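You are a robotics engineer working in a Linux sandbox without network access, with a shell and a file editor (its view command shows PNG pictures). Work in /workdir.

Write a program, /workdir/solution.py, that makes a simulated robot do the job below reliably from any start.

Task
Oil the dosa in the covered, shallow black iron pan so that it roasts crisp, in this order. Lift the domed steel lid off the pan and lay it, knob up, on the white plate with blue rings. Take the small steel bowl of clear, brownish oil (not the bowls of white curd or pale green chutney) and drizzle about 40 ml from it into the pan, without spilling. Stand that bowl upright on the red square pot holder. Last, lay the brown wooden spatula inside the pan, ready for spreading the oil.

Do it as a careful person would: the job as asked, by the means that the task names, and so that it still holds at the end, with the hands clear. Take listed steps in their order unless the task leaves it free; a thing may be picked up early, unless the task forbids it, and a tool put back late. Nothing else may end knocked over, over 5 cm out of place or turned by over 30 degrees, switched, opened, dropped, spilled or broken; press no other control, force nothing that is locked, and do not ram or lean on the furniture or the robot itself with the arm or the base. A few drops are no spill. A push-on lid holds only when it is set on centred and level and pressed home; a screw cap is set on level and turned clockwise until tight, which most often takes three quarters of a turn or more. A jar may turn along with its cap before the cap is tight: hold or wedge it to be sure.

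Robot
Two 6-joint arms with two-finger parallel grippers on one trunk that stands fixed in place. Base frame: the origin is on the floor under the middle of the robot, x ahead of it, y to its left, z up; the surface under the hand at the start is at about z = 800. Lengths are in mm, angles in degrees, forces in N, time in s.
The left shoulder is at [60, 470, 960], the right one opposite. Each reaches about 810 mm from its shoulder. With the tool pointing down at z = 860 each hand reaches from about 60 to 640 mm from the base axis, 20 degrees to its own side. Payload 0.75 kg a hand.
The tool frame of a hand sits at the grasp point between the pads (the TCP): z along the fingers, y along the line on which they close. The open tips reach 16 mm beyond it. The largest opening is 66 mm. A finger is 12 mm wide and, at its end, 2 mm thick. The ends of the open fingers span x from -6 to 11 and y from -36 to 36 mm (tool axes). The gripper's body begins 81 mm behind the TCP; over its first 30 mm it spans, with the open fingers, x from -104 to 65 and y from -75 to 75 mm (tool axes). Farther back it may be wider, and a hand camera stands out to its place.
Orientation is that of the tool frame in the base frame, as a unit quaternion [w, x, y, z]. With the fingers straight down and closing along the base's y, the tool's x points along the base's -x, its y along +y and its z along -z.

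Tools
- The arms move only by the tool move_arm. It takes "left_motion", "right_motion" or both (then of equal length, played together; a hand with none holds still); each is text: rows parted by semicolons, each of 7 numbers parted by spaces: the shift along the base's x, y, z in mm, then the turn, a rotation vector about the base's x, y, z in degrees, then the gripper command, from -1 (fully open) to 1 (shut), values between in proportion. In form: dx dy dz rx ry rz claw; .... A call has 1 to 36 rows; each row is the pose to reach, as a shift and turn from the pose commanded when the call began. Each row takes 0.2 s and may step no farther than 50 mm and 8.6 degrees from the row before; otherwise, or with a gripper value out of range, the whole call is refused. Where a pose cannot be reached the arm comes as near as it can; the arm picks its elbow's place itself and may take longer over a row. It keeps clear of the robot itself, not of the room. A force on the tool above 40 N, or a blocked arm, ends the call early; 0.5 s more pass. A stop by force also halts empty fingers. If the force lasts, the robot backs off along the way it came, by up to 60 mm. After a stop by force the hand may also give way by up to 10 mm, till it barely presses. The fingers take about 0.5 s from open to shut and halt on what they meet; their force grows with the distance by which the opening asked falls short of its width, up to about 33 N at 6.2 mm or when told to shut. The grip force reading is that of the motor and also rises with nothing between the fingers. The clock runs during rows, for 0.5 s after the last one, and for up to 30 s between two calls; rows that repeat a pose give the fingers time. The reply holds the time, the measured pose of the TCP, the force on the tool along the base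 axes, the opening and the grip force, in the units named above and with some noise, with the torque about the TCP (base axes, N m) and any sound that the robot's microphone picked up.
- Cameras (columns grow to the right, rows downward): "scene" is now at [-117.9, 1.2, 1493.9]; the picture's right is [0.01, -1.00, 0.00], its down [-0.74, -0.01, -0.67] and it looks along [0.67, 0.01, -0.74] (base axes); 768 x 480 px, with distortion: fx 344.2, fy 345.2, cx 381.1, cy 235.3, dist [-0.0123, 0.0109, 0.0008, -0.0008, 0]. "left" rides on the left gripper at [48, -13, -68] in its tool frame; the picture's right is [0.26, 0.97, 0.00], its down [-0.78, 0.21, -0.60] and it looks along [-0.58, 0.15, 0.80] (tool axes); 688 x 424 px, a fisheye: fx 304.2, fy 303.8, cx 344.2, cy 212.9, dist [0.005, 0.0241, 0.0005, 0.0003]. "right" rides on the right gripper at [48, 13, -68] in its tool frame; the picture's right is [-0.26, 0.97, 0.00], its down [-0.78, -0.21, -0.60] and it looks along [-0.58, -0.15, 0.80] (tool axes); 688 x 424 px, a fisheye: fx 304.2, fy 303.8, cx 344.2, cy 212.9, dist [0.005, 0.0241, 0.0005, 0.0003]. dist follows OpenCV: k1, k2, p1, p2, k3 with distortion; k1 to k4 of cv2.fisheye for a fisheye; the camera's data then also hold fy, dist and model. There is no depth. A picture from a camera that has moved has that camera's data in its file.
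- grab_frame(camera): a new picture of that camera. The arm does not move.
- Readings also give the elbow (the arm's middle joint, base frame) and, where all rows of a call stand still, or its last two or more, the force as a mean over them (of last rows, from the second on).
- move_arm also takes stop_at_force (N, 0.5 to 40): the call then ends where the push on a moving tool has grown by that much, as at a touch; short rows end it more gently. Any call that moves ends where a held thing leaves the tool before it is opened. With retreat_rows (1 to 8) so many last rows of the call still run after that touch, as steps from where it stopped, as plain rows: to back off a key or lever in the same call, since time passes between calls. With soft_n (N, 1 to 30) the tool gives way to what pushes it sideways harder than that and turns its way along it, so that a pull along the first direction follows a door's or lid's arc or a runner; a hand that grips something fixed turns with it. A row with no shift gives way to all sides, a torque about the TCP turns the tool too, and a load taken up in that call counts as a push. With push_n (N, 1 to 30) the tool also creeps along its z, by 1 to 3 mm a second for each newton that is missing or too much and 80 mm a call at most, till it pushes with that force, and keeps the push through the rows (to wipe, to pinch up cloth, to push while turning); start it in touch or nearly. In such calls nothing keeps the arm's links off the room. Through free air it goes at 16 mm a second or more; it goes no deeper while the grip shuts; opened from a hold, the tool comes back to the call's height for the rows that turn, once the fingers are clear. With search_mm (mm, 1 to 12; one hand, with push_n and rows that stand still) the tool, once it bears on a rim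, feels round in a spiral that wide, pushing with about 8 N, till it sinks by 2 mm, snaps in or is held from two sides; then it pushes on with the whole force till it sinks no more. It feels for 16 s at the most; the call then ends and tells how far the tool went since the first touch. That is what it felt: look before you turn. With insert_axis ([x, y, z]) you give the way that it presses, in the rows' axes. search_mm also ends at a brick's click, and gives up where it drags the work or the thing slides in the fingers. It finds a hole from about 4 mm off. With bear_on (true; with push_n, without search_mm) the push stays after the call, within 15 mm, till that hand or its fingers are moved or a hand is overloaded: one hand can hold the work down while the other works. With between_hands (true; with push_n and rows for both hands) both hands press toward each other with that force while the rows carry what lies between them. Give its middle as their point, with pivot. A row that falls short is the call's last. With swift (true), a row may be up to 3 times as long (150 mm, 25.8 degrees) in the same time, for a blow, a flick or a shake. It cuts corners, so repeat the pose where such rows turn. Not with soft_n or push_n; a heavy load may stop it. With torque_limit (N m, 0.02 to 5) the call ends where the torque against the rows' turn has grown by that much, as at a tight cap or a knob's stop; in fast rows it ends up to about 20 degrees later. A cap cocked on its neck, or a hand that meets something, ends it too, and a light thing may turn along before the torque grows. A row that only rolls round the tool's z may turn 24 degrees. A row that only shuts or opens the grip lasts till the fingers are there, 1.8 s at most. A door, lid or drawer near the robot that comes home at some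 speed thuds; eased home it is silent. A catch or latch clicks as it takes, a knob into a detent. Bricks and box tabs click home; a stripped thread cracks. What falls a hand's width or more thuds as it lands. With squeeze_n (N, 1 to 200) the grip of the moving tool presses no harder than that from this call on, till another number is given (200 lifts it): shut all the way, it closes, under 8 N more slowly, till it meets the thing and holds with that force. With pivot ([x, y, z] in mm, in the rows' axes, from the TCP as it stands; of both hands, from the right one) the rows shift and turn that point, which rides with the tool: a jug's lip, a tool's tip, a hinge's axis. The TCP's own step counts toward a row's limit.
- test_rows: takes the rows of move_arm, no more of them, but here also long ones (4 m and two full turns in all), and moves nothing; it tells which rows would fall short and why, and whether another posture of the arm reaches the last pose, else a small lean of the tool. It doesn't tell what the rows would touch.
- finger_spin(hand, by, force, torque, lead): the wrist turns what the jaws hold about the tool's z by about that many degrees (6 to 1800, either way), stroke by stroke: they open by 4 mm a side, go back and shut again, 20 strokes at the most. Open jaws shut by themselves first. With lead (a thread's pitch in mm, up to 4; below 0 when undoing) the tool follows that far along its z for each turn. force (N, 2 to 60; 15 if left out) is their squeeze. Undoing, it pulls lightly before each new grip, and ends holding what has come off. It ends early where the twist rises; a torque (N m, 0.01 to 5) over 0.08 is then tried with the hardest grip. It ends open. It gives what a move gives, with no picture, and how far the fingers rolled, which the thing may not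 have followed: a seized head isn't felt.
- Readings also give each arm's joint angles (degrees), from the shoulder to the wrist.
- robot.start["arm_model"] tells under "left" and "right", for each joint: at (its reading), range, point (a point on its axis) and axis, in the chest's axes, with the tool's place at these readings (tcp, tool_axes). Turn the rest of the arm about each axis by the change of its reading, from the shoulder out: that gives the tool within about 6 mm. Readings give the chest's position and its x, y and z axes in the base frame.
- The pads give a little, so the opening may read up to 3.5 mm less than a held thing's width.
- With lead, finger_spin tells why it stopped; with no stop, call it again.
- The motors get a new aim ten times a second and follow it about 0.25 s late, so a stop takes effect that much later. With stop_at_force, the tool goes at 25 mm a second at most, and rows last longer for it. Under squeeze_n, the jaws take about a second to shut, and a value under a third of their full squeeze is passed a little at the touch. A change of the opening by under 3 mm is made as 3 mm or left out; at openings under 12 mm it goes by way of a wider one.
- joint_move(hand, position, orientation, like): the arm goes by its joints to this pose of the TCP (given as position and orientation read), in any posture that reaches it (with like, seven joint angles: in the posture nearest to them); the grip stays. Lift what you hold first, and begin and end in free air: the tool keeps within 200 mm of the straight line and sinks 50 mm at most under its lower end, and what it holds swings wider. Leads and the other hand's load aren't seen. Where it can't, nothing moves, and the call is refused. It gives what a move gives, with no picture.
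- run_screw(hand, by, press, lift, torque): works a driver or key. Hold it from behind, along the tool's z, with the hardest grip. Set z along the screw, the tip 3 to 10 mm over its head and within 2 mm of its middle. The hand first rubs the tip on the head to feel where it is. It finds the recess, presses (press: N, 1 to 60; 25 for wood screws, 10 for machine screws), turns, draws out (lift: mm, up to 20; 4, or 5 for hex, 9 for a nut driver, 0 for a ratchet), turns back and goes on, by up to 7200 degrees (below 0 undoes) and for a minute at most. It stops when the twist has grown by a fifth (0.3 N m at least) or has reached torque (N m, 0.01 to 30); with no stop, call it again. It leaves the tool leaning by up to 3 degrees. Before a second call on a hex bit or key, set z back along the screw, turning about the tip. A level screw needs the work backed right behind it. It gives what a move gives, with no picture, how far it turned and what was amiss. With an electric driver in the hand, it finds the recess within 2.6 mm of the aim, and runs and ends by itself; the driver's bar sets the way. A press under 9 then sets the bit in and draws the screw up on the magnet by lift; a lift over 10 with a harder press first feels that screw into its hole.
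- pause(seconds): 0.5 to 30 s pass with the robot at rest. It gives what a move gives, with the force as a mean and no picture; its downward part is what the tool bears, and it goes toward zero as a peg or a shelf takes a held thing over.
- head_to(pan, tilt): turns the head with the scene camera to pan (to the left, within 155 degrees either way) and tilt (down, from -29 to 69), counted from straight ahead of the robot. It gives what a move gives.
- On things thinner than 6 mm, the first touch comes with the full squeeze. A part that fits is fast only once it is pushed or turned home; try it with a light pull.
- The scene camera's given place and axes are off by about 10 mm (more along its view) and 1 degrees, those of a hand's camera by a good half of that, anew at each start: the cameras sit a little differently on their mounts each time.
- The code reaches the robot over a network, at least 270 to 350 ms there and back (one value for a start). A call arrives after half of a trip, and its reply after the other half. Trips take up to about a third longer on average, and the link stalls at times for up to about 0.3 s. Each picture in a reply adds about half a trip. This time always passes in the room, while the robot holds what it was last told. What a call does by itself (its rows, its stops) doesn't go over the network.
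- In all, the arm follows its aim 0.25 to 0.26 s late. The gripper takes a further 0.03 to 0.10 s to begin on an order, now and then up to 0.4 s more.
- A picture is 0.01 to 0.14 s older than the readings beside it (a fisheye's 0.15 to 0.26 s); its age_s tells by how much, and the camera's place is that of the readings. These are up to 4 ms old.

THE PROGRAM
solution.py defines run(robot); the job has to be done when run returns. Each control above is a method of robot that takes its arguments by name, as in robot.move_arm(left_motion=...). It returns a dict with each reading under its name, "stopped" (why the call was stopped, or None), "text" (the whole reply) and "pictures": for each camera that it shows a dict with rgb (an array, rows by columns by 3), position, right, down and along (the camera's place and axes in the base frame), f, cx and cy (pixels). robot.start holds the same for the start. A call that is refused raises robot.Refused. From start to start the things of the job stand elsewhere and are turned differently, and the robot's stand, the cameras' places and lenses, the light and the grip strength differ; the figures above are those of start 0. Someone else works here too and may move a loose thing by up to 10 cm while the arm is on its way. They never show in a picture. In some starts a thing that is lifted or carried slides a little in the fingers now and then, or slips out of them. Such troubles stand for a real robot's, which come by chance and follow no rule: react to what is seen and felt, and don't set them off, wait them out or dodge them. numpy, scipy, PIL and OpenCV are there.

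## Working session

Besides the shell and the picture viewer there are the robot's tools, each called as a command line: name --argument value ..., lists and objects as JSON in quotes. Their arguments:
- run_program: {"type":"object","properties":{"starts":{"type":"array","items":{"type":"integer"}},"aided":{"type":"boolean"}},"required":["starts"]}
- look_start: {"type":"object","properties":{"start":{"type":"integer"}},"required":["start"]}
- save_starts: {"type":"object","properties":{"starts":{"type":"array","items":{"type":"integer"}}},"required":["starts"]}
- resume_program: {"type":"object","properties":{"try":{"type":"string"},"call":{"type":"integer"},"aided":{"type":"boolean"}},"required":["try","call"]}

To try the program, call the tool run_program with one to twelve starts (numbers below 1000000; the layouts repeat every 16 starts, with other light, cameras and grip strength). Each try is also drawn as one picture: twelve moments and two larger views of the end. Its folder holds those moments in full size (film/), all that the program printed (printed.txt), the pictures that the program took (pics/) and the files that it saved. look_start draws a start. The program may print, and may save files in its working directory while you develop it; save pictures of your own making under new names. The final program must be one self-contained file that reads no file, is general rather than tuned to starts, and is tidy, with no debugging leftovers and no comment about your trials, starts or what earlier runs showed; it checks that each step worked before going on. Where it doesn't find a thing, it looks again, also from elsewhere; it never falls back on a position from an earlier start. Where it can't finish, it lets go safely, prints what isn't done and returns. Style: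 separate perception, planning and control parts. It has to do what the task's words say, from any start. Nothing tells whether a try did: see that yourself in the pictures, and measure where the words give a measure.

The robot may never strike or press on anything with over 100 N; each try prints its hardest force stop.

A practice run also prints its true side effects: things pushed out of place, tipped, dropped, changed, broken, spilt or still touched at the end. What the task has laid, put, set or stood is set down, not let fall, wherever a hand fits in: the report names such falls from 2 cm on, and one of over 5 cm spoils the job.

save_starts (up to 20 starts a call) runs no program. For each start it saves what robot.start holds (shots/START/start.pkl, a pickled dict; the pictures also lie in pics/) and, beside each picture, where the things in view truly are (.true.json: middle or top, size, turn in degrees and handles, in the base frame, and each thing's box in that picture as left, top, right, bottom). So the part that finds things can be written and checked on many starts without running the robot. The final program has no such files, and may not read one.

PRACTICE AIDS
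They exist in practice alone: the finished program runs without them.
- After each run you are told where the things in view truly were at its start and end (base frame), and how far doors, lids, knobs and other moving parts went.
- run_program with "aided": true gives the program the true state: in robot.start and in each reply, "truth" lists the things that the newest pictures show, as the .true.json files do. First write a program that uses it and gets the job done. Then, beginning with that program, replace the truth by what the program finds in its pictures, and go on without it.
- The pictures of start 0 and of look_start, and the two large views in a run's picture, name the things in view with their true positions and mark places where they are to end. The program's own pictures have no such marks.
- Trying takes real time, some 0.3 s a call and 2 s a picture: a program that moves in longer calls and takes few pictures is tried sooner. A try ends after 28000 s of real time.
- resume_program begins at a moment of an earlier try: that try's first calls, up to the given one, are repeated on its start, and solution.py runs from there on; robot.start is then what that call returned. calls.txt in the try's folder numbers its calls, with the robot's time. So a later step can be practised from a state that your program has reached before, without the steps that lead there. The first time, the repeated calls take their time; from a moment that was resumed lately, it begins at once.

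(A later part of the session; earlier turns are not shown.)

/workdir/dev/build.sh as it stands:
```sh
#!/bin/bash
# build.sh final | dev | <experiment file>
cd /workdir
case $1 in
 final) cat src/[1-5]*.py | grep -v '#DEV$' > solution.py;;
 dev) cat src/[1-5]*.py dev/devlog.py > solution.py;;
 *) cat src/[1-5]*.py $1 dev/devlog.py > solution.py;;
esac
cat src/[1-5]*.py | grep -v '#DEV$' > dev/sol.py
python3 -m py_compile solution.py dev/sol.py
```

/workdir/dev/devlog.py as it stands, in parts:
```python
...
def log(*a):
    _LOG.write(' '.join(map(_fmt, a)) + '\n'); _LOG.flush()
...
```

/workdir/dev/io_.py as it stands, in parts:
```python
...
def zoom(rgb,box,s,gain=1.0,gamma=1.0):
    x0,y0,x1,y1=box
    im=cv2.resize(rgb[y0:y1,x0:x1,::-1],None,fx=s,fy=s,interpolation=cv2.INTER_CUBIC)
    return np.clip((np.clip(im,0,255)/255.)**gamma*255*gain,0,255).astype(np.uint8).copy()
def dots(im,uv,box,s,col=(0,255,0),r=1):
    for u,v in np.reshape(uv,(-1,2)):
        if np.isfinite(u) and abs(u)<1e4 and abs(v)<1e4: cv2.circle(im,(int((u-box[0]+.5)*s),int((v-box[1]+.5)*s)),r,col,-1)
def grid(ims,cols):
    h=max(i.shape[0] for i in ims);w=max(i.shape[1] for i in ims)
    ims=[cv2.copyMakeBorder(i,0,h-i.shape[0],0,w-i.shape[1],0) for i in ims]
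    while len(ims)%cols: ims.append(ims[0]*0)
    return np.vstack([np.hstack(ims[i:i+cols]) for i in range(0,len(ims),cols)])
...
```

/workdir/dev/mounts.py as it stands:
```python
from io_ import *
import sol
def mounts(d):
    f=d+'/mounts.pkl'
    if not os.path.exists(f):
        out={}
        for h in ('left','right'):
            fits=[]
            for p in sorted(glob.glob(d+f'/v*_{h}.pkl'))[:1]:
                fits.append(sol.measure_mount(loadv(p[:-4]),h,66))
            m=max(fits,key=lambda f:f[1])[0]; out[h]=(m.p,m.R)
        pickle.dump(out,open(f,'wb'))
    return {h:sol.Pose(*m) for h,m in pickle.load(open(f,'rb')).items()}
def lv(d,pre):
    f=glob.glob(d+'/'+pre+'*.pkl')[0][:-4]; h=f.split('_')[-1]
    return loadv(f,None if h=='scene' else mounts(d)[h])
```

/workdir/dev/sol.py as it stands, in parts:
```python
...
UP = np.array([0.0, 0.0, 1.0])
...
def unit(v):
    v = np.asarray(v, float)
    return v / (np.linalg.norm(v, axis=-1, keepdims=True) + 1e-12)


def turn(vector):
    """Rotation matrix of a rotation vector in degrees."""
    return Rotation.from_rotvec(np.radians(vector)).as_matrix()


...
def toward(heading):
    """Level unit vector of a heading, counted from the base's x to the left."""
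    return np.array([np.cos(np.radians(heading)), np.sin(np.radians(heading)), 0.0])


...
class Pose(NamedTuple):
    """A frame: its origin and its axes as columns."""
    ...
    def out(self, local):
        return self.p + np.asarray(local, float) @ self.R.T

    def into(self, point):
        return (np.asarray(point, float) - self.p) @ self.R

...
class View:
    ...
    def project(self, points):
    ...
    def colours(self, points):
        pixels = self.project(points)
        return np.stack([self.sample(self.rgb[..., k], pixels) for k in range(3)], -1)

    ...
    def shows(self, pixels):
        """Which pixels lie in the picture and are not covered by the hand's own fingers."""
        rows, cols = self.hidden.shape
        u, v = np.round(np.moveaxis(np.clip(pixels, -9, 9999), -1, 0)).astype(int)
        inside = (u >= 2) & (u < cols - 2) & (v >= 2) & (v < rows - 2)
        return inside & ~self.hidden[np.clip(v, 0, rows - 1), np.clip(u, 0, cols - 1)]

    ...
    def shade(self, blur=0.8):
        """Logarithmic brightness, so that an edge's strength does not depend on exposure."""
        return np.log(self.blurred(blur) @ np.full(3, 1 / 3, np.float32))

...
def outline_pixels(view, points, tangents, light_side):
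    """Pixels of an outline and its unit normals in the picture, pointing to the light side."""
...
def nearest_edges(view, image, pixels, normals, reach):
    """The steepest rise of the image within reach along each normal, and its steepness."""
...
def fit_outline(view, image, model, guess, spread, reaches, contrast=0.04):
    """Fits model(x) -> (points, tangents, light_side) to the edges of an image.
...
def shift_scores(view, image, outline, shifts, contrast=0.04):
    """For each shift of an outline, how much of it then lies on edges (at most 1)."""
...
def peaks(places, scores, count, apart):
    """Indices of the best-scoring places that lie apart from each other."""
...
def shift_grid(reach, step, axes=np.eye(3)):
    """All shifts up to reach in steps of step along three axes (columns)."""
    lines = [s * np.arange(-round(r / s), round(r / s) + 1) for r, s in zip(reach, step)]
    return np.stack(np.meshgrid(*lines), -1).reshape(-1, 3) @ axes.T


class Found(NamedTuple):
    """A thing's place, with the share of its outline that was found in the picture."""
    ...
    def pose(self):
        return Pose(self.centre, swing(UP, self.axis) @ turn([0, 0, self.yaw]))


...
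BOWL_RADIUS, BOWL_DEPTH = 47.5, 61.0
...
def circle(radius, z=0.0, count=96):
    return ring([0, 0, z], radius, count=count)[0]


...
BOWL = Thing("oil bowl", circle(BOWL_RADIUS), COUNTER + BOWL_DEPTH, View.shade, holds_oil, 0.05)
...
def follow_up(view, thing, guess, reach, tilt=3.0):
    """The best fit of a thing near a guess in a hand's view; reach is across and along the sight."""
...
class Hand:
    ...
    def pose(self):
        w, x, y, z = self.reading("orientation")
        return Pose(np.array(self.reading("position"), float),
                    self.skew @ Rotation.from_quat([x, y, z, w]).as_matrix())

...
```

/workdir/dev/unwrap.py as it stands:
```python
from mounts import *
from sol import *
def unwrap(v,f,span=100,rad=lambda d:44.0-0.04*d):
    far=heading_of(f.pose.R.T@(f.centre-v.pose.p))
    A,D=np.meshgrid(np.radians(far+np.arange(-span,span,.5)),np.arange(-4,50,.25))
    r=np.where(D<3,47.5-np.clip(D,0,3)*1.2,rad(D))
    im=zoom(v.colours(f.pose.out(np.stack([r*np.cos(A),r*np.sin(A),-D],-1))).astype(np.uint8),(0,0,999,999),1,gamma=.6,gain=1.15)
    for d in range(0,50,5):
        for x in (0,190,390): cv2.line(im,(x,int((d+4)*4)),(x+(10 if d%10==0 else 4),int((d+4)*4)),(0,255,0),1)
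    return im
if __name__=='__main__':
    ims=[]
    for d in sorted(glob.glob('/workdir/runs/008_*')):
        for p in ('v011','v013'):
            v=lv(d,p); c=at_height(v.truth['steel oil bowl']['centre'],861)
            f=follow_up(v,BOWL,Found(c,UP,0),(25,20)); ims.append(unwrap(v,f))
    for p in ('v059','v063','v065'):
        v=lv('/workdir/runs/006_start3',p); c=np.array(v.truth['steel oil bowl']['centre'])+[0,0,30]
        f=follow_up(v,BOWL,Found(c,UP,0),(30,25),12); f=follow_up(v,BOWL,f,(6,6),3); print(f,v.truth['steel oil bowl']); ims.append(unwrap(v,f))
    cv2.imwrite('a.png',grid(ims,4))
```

```bash
cd /workdir
cd dev && cat > t23.py <<'E'
from mounts import *
from sol import *
from unwrap import unwrap
d='/workdir/runs/011_start24'
ims=[];un=[]
for p in ('v058','v061','v063','v065','v068','v076','v085','v094','v102'):
    v=lv(d,p); t=v.truth['steel oil bowl']
    g=Found(np.array(t['centre'])+[0,0,30],UP,0)
    f=follow_up(v,BOWL,g,(25,20),6); f=follow_up(v,BOWL,f,(5,5),2)
    print(p,f.centre-g.centre,f.axis[:2]*57.3,round(f.support,2),t['tilt'])
    u=v.project(f.centre-20*UP).astype(int); box=(u[0]-80,u[1]-75,u[0]+80,u[1]+75)
    im=zoom(v.rgb.astype(np.uint8),box,4,gamma=.7)
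    dots(im,v.project(f.pose.out(circle(47.5))),box,4); dots(im,v.project(f.pose.out(circle(42,-59))),box,4,(0,0,255))
    ims.append(im); un.append(unwrap(v,f))
cv2.imwrite('/tmp/a.png',grid([ims[i] for i in (0,2,3,6,7,8)],3)); cv2.imwrite('/tmp/b.png',grid(un,3))
E
python3 t23.py
```

```text
v058 [  5.6 -15.   10.6] [-2.8  5.2] 0.58 2
v061 [  5.  -16.3  11.1] [-3.2  0.9] 0.66 5
v063 [  7.  -16.    9.5] [-0.2  5.8] 0.66 2
v065 [  3.2 -28.5  -9.3] [-0.6  2.3] 0.56 4
v068 [  5.2 -16.    9.5] [-3.3  4.8] 0.57 2
v076 [  5.8 -16.8   9.8] [-3.3  4.9] 0.6 2
v085 [  5.4 -16.7   9.8] [-3.5  4.3] 0.67 3
v094 [  5.7 -15.8  10.5] [-2.9  3.9] 0.66 3
v102 [  5.9 -16.5  10.7] [-1.9  3.7] 0.64 2
```

View /tmp/a.png

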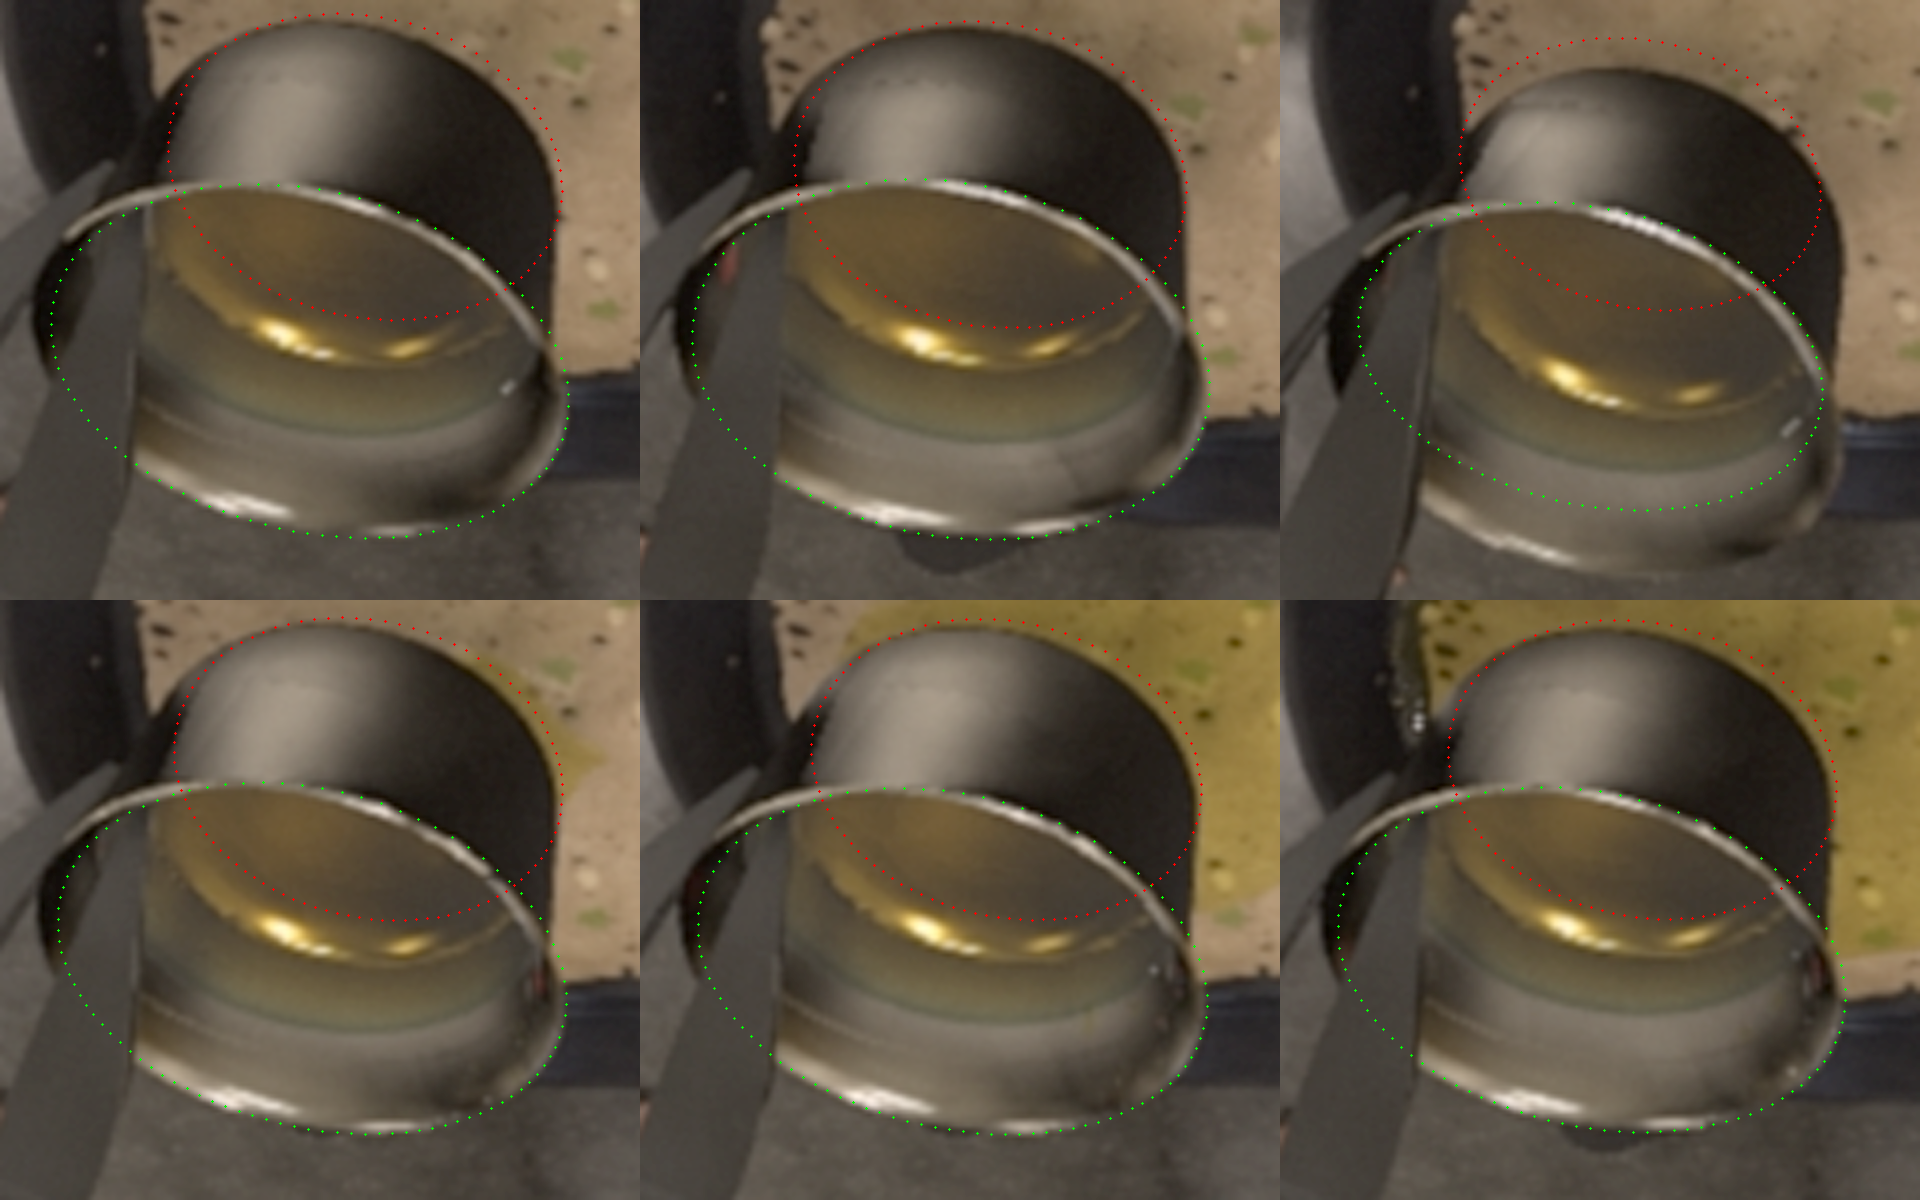

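```bash
cd /workdir/dev && cat > t24.py <<'E'
from mounts import *
from sol import *
def arc(first,last,step=4.0):
    t=np.radians(np.arange(first,last+.1,step))
    return np.stack([np.cos(t),np.sin(t),0*t],1)
def facing(f,eye):
    z=f.axis; y=unit(np.cross(z,eye-f.centre))
    return Pose(f.centre,np.stack([np.cross(y,z),y,z],1))
def outline(f,eye,K):
    Ri,Rw,Rb,H,rho=K
    pose=facing(f,eye); e=pose.into(eye)
    parts=[]
    o=arc(-220,56); parts.append((o*BOWL_RADIUS,np.cross(UP,o),-o))
    o=arc(-68,52); parts.append((o*Ri,np.cross(UP,o),o))
    o=arc(-68,60); t=np.cross(UP,o); c=o*(Rb-rho)-(H-rho)*UP; g=unit(np.cross(t,e-c)); parts.append((c+rho*g,t,g))
    a=np.degrees(np.arccos(Rw/e[0]))
    for s,d0 in ((-1,18),(1,34)):
        o=arc(s*a,s*a)[0]; d=np.arange(d0,H-rho,3.0)[:,None]
        parts.append((o*(Rw+(Rb-Rw)*d/(H-rho))-d*UP,np.tile(UP,(len(d),1)),np.tile(o,(len(d),1))))
    P,T,Ls=map(np.vstack,zip(*parts))
    return pose.out(P),T@pose.R.T,Ls@pose.R.T
K0=np.array([45.3,44.5,43.5,61,8])
def fit(v,g,K,reaches,free=None):
    def placed(x): return Found(g.centre+x[:3],turn([x[3],x[4],0])@g.axis,0)
    sp=np.array([15,15,15,8,8.])
    if free is None:
        x,s=fit_outline(v,v.shade(),lambda x:outline(placed(x),v.pose.p,K),np.zeros(5),sp,reaches,0.05)
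    return placed(x)._replace(support=s)
def search(v,g,K):
    sight=unit(g.centre-v.pose.p); across=unit(np.cross(sight,UP)); ax=np.stack([across,np.cross(sight,across),sight],1)
    sh=shift_grid([36,36,25],[1.5,1.5,6],ax); img=v.shade(1.3); G=[]
    for roll in (-7,0,7):
      for pitch in (-14,-7,0,7,14):
        gg=g._replace(axis=turn(across*pitch+np.cross(UP,across)*roll)@g.axis)
        sc=shift_scores(v,img,[p[::3] for p in outline(gg,v.pose.p,K)],sh,0.05)
        G+=[gg._replace(centre=g.centre+sh[i],support=sc[i]) for i in peaks(sh,sc,2,6)]
    G.sort(key=lambda f:-f.support)
    return max((fit(v,e,K,(4,3,2,1.5)) for e in G[:5]),key=lambda f:f.support)
SETS=[('011_start24',('v058','v059','v061','v063','v065','v068','v076','v085','v094','v102')),('010_start21',('v057','v059')),('010_start24',('v055','v057')),('011_start19',('v059','v064'))]
if __name__=='__main__':
    import time
    ims=[];F=[]
    for d,ps in SETS:
      for p in ps:
        v=lv('/workdir/runs/'+d,p); t=v.truth['steel oil bowl']; t0=time.time()
        g=Found(np.array(t['centre'])+[0,0,30],UP,0)
        f=search(v,g,K0); F.append((d,p,f.centre,f.axis))
        print(d,p,f.centre-g.centre,f.axis[:2]*57.3,round(f.support,2),t['tilt'],round(time.time()-t0,1))
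        u=v.project(f.centre-20*UP).astype(int); y0=max(u[1]-75,0); box=(u[0]-80,y0,u[0]+80,y0+150)
        im=zoom(v.rgb.astype(np.uint8),box,4,gamma=.7)
        dots(im,v.project(outline(f,v.pose.p,K0)[0]),box,4); ims.append(im)
    pickle.dump(F,open('/tmp/F.pkl','wb'))
    cv2.imwrite('/tmp/a.png',grid([ims[i] for i in (0,4,9,10,11,14)],3))
E
python3 t24.py
```

```text
011_start24 v058 [ 1.4 -7.6 19.9] [-3.3  8.7] 0.67 2 1.8
011_start24 v059 [ 1.3 -7.1 20.5] [-3.2  8.7] 0.68 2 1.8
011_start24 v061 [  5.1 -18.7   9.6] [-1.9  1.7] 0.58 5 1.8
011_start24 v063 [  5.1 -17.6   8.4] [-0.9  6.4] 0.72 2 1.8
011_start24 v065 [  1.8 -15.7   8.6] [-5.8  9.6] 0.65 4 1.9
011_start24 v068 [  2.8 -18.1   8.1] [-3.5  6.1] 0.68 2 1.9
011_start24 v076 [  3.7 -18.4   8.7] [-3.  6.] 0.73 2 1.9
011_start24 v085 [ 0.8 -8.2 20.6] [-3.7  7.8] 0.66 3 2.0
011_start24 v094 [ 1.6 -9.4 18.8] [-3.5  7.1] 0.65 3 1.9
011_start24 v102 [  4.3 -18.7   9. ] [-2.6  4.7] 0.69 2 2.0
010_start21 v057 [-5.3  9.1 19.9] [1.8 6.1] 0.66 4 2.0
010_start21 v059 [-2.5  1.2 12.7] [1.8 5.8] 0.56 4 1.9
010_start24 v055 [ 1.2 -4.5 23.9] [-1.2  9.9] 0.65 1 1.9
010_start24 v057 [ 7.4  0.6 23. ] [-2.4 10.5] 0.63 1 1.9
011_start19 v059 [14.6 -9.2  1.1] [ 9.4 10.6] 0.59 12 2.0
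011_start19 v064 [11.9 -9.9  0.1] [ 5.7 10. ] 0.61 7 1.9
```

View /tmp/a.png

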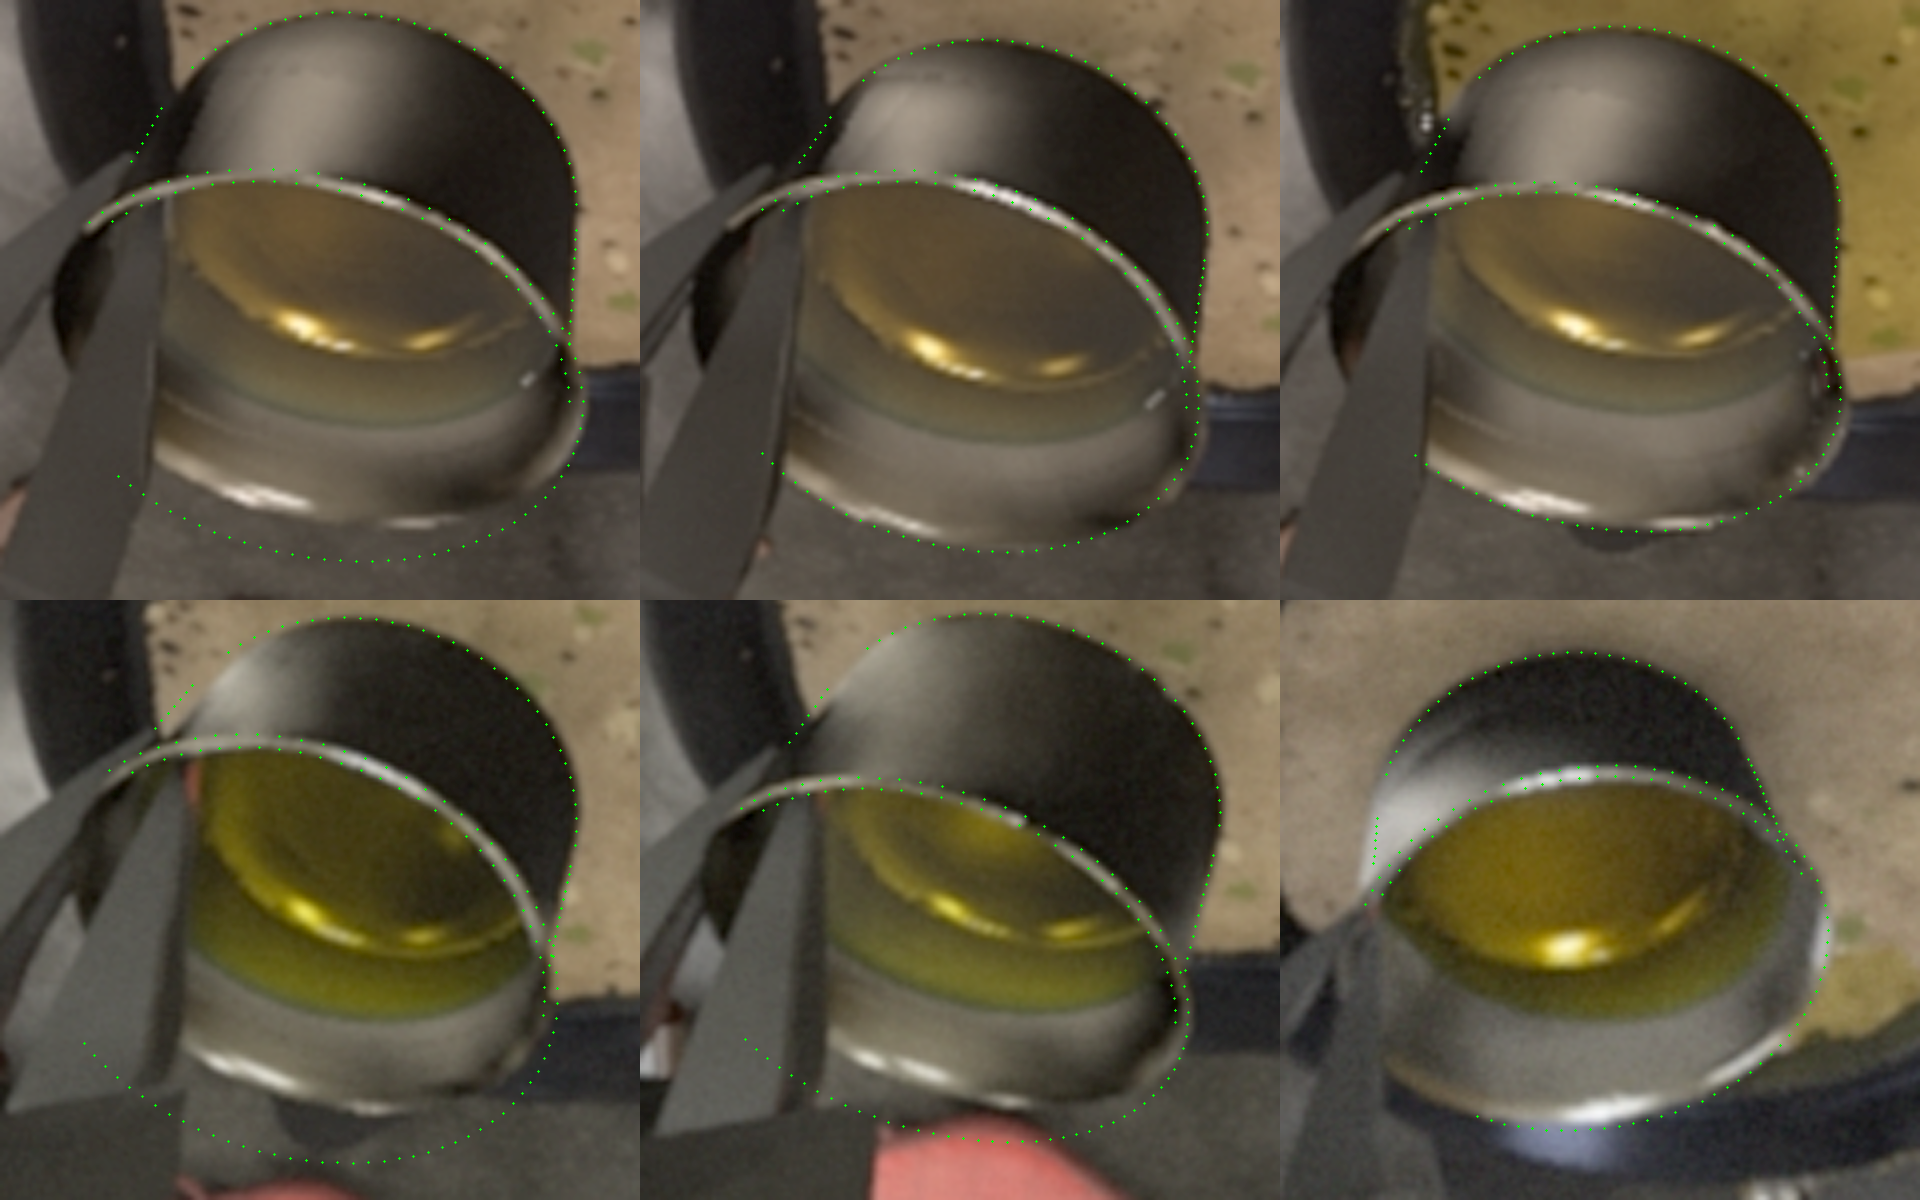

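```bash
cd /workdir/dev && cat > t25.py <<'E'
from t24 import *
SETS=[('011_start24',('v058','v061','v063','v065','v068','v085','v102')),('010_start21',('v057','v059')),('010_start24',('v055','v057')),('011_start19',('v059','v062','v064','v066'))]
def outl(f,eye,K):
    Ri,Rw,Rb,H,rho=K
    pose=facing(f,eye); e=pose.into(eye)
    parts=[]
    o=arc(-216,56); parts.append((o*BOWL_RADIUS,np.cross(UP,o),-o))
    o=arc(-60,52); parts.append((o*Ri,np.cross(UP,o),o))
    o=arc(-68,60); t=np.cross(UP,o); c=o*(Rb-rho)-(H-rho)*UP; g=unit(np.cross(t,e-c)); parts.append((c+rho*g,t,g))
    a=np.degrees(np.arccos(Rw/e[0]))
    for s,d0 in ((-1,18),(1,36)):
        o=arc(s*a,s*a)[0]; d=np.arange(d0,48,3.0)[:,None]
        parts.append((o*(Rw+(Rb-Rw)*d/50)-d*UP,np.tile(UP,(len(d),1)),np.tile(o,(len(d),1))))
    P,T,Ls=map(np.vstack,zip(*parts))
    return pose.out(P),T@pose.R.T,Ls@pose.R.T
V=[(lv('/workdir/runs/'+d,p)) for d,ps in SETS for p in ps]
import t24
t24.outline=outl
for H in (55,58):
  for Rb in (42,44):
    K=np.array([45.3,44.5,Rb,H,8])
    S=[search(v,Found(np.array(v.truth['steel oil bowl']['centre'])+[0,0,30],UP,0),K) for v in V[::3]]
    print(H,Rb,[round(f.support,2) for f in S])
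K=np.array([45.3,44.5,43,57,8])
F=[search(v,Found(np.array(v.truth['steel oil bowl']['centre'])+[0,0,30],UP,0),K) for v in V]
def placed(g,x): return Found(g.centre+x[:3],turn([x[3],x[4],0])@g.axis,0)
for it,reach in enumerate((3,3,2.5,2,2,1.5,1.5)):
    E=[]
    for v,f in zip(V,F):
        px,n=outline_pixels(v,*outl(f,v.pose.p,K)); e,st=nearest_edges(v,v.shade(),px,n,reach)
        E.append((e,n,np.clip(st/.05-.3,0,1)*v.shows(px)))
    def res(z):
        return np.concatenate([w*np.sum((v.project(outl(placed(f,z[5+5*i:10+5*i]),v.pose.p,K+z[:5])[0])-e)*n,1) for i,(v,f,(e,n,w)) in enumerate(zip(V,F,E))])
    z=least_squares(res,np.zeros(5+5*len(V)),loss='cauchy',f_scale=.6,max_nfev=6).x
    K=K+z[:5]; F=[placed(f,z[5+5*i:10+5*i]) for i,f in enumerate(F)]; print(K)
ims=[]
for v,f in zip(V,F):
    t=v.truth['steel oil bowl']; f=fit(v,f,K,(2,1.5))
    print(v.name,f.centre-t['centre']-[0,0,30],f.axis[:2]*57.3,round(f.support,2),t['tilt'])
    u=v.project(f.centre-20*UP).astype(int); y0=max(u[1]-75,0); box=(u[0]-80,y0,u[0]+80,y0+150)
    im=zoom(v.rgb.astype(np.uint8),box,4,gamma=.7)
    dots(im,v.project(outl(f,v.pose.p,K)[0]),box,4); ims.append(im)
cv2.imwrite('/tmp/a.png',grid([ims[i] for i in (0,3,7,8,10,13)],3))
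E
time python3 t25.py
```

```text
55 42 [0.82, 0.8, 0.88, 0.76, 0.79]
55 44 [0.72, 0.72, 0.66, 0.68, 0.75]
58 42 [0.79, 0.74, 0.83, 0.69, 0.75]
58 44 [0.7, 0.73, 0.7, 0.68, 0.67]
[44.5 44.5 40.6 53.5  5.3]
[44.6 44.5 40.4 52.4  3.5]
[44.6 44.5 40.4 52.4  3.6]
[44.6 44.5 40.4 52.3  3.5]
[44.6 44.5 40.4 52.3  3.5]
[44.6 44.5 40.4 52.2  3.4]
[44.6 44.5 40.4 52.3  3.4]
v058_left [ 1.7 -6.3 16.7] [-2.7  2.6] 0.86 2
v061_left [ 0.8 -7.9 16.8] [-3.3 -1.1] 0.84 5
v063_left [ 3.1 -7.2 16.6] [-0.   2.8] 0.88 2
v065_left [ 0.1 -5.3 16.2] [-5.2  5.9] 0.82 4
v068_left [ 1.  -6.9 16.6] [-2.7  2.6] 0.86 2
v085_left [ 1.1 -7.2 17. ] [-3.4  1.7] 0.89 3
v102_left [ 2.  -7.8 17.4] [-1.9  1.2] 0.88 2
v057_left [-5.1  3.8  7.2] [ 0.8 -1.4] 0.82 4
v059_left [-2.5  2.4  8.6] [ 0.8 -1. ] 0.82 4
v055_left [ 2.  -6.6 17.2] [-2.2  3.8] 0.77 1
v057_left [ 8.2 -1.2 16.8] [-3.1  3.1] 0.78 1
v059_left [11.5 -1.4  9.2] [10.6  6.3] 0.69 12
v062_left [12.  -3.1  8.8] [14.   3.4] 0.79 14
v064_left [ 8.6 -1.9  9.2] [6.4 5.7] 0.7 7
v066_left [ 8.8 -3.2 10.3] [7.  3.9] 0.73 7
real	1m20.254s
user	1m21.956s
sys	0m2.327s
```

View /tmp/a.png

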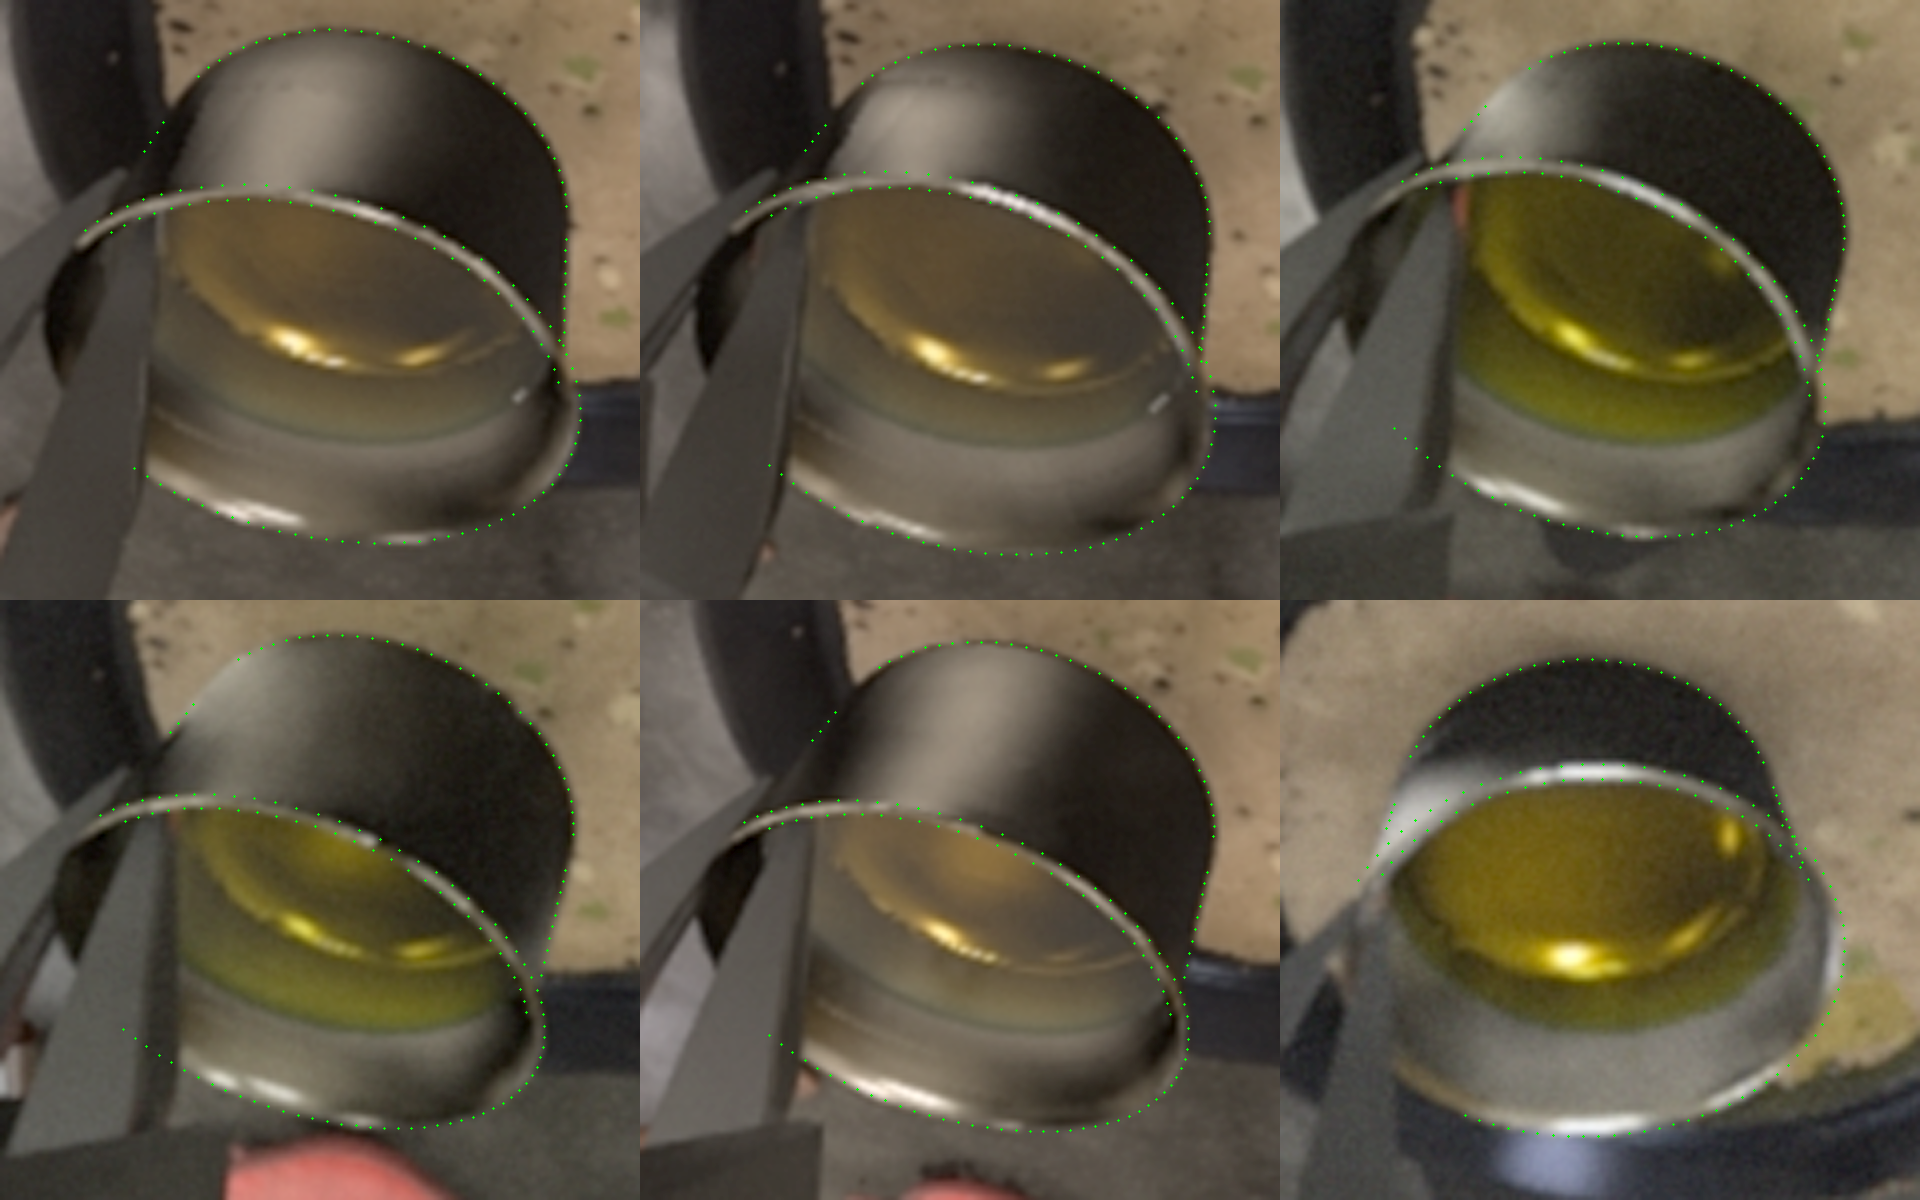

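```bash
cd /workdir && cat > src/2c_oil.py <<'E'
# --------------------------------------------------------------------------------------
# Perception: the held bowl and the oil in it, seen from the side
# --------------------------------------------------------------------------------------
def arc(first, last, step=4.0):
    """Level unit vectors through a range of headings."""
    return np.array([toward(heading) for heading in np.arange(first, last + 0.1, step)])


def wall_radius(depth):
    """The bowl's outer radius at a depth under its rim."""
    return 44.5 - 0.082 * depth


def facing(bowl, eye):
    """The bowl's frame, with x toward an eye. The other hand's fingers are on its y side."""
    across = unit(np.cross(bowl.axis, eye - bowl.centre))
    return Pose(bowl.centre, np.stack([np.cross(across, bowl.axis), across, bowl.axis], 1))


RIM_ARC, NEAR_ARC, HEEL_ARC, OIL_ARC = arc(-216, 56), arc(-60, 52), arc(-68, 60), arc(148, 236, 1.5)


def bowl_outline(bowl, eye):
    """Both edges of the bright rim, and the dark heel and sides against the dosa."""
    pose = facing(bowl, eye)
    eye = pose.into(eye)
    heel = HEEL_ARC * 37.0 - 48.9 * UP
    grazed = unit(np.cross(np.cross(UP, HEEL_ARC), eye - heel))
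    parts = [(RIM_ARC * BOWL_RADIUS, np.cross(UP, RIM_ARC), -RIM_ARC),
             (NEAR_ARC * 44.6, np.cross(UP, NEAR_ARC), NEAR_ARC),
             (heel + 3.4 * grazed, np.cross(UP, HEEL_ARC), grazed)]
    for side, top in ((-1, 18), (1, 36)):
        depths = np.arange(top, 48, 3.0)[:, None]
        outward = toward(side * np.degrees(np.arccos(wall_radius(0) / max(eye[0], 50)))) + 0 * depths
        parts.append((outward * wall_radius(depths) - depths * UP, UP + 0 * depths, outward))
    points, tangents, light_side = map(np.vstack, zip(*parts))
    return pose.out(points), tangents @ pose.R.T, light_side @ pose.R.T


def fit_held_bowl(view, guess):
    def placed(x):
        return guess._replace(centre=guess.centre + x[:3], axis=turn([x[3], x[4], 0]) @ guess.axis)

    x, support = fit_outline(view, view.shade(), lambda x: bowl_outline(placed(x), view.pose.p),
                             np.zeros(5), np.array([15, 15, 15, 8, 8]), (4, 3, 2, 1.5, 1.5), 0.05)
    return placed(x)._replace(support=support)


def find_held_bowl(view, guess):
    """The bowl's pose near a guess of it, which may be well off if the bowl has slid."""
    sight = unit(guess.centre - view.pose.p)
    across = unit(np.cross(sight, UP))
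    shifts = shift_grid([39, 39, 30], [1.5, 1.5, 7.5], np.stack([across, np.cross(sight, across), sight], 1))
    guesses = []
    for roll in (-7, 0, 7):
        for pitch in (-14, -7, 0, 7, 14):
            leaning = guess._replace(axis=turn(across * pitch + np.cross(UP, across) * roll) @ guess.axis)
            outline = [part[::3] for part in bowl_outline(leaning, view.pose.p)]
            scores = shift_scores(view, view.shade(1.3), outline, shifts, 0.05)
            guesses += [leaning._replace(centre=guess.centre + shifts[i], support=scores[i])
                        for i in peaks(shifts, scores, 2, 6.0)]
    guesses.sort(key=lambda found: -found.support)
    return max((fit_held_bowl(view, each) for each in guesses[:6]), key=lambda found: found.support)


def oil_line(pose, depth, up):
    """Where a surface with the normal up, at a depth on the bowl's axis, meets the far wall."""
    up = up @ pose.R
    depths = (depth + wall_radius(depth) * (OIL_ARC @ up) / up[2])[:, None]
    points = OIL_ARC * (wall_radius(depths) - 0.7) - depths * UP
    return pose.out(points), np.cross(UP, OIL_ARC) @ pose.R.T, np.tile(pose.R[:, 2], (len(points), 1))


E
bash dev/build.sh dev; cd dev; cat > t26.py <<'E'
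from mounts import *
from sol import *
SETS=[('011_start24',('v058','v102')),('010_start21',('v057','v059')),('010_start24',('v055','v057')),('011_start19',('v059','v107'))]
ims=[]
for d,ps in SETS:
  for p in ps:
    v=lv('/workdir/runs/'+d,p); t=v.truth['steel oil bowl']
    f=find_held_bowl(v,Found(np.array(t['centre'])+[0,0,40],UP,0)); pose=facing(f,v.pose.p)
    D=np.arange(4,58,.25)
    C=np.array([v.colours(oil_line(pose,x,UP)[0]) for x in D])
    im=np.zeros((len(D)*2,460,3),np.uint8)
    im[:,:180]=cv2.resize(zoom(C.astype(np.uint8),(0,0,999,999),1,gamma=.7),(180,len(D)*2))
    Lg=np.log(C+12); m=np.median(Lg,1)
    for y,c in ((m[:,2]-4.6,(255,100,0)),(m[:,0]-4.6,(0,0,255)),(m[:,1]-4.6,(0,255,0)),(m[:,1]-m[:,2],(0,255,255))):
        cv2.polylines(im,[np.stack([340+y*120,np.arange(len(D))*2],1).astype(np.int32)],False,c,1)
    for x in range(10,58,10): cv2.putText(im,str(x),(182,int((x-4)*8)),0,.4,(255,255,255))
    ims.append(im)
cv2.imwrite('/tmp/a.png',grid(ims,4))
E
python3 t26.py
```

```text
(no output)
```

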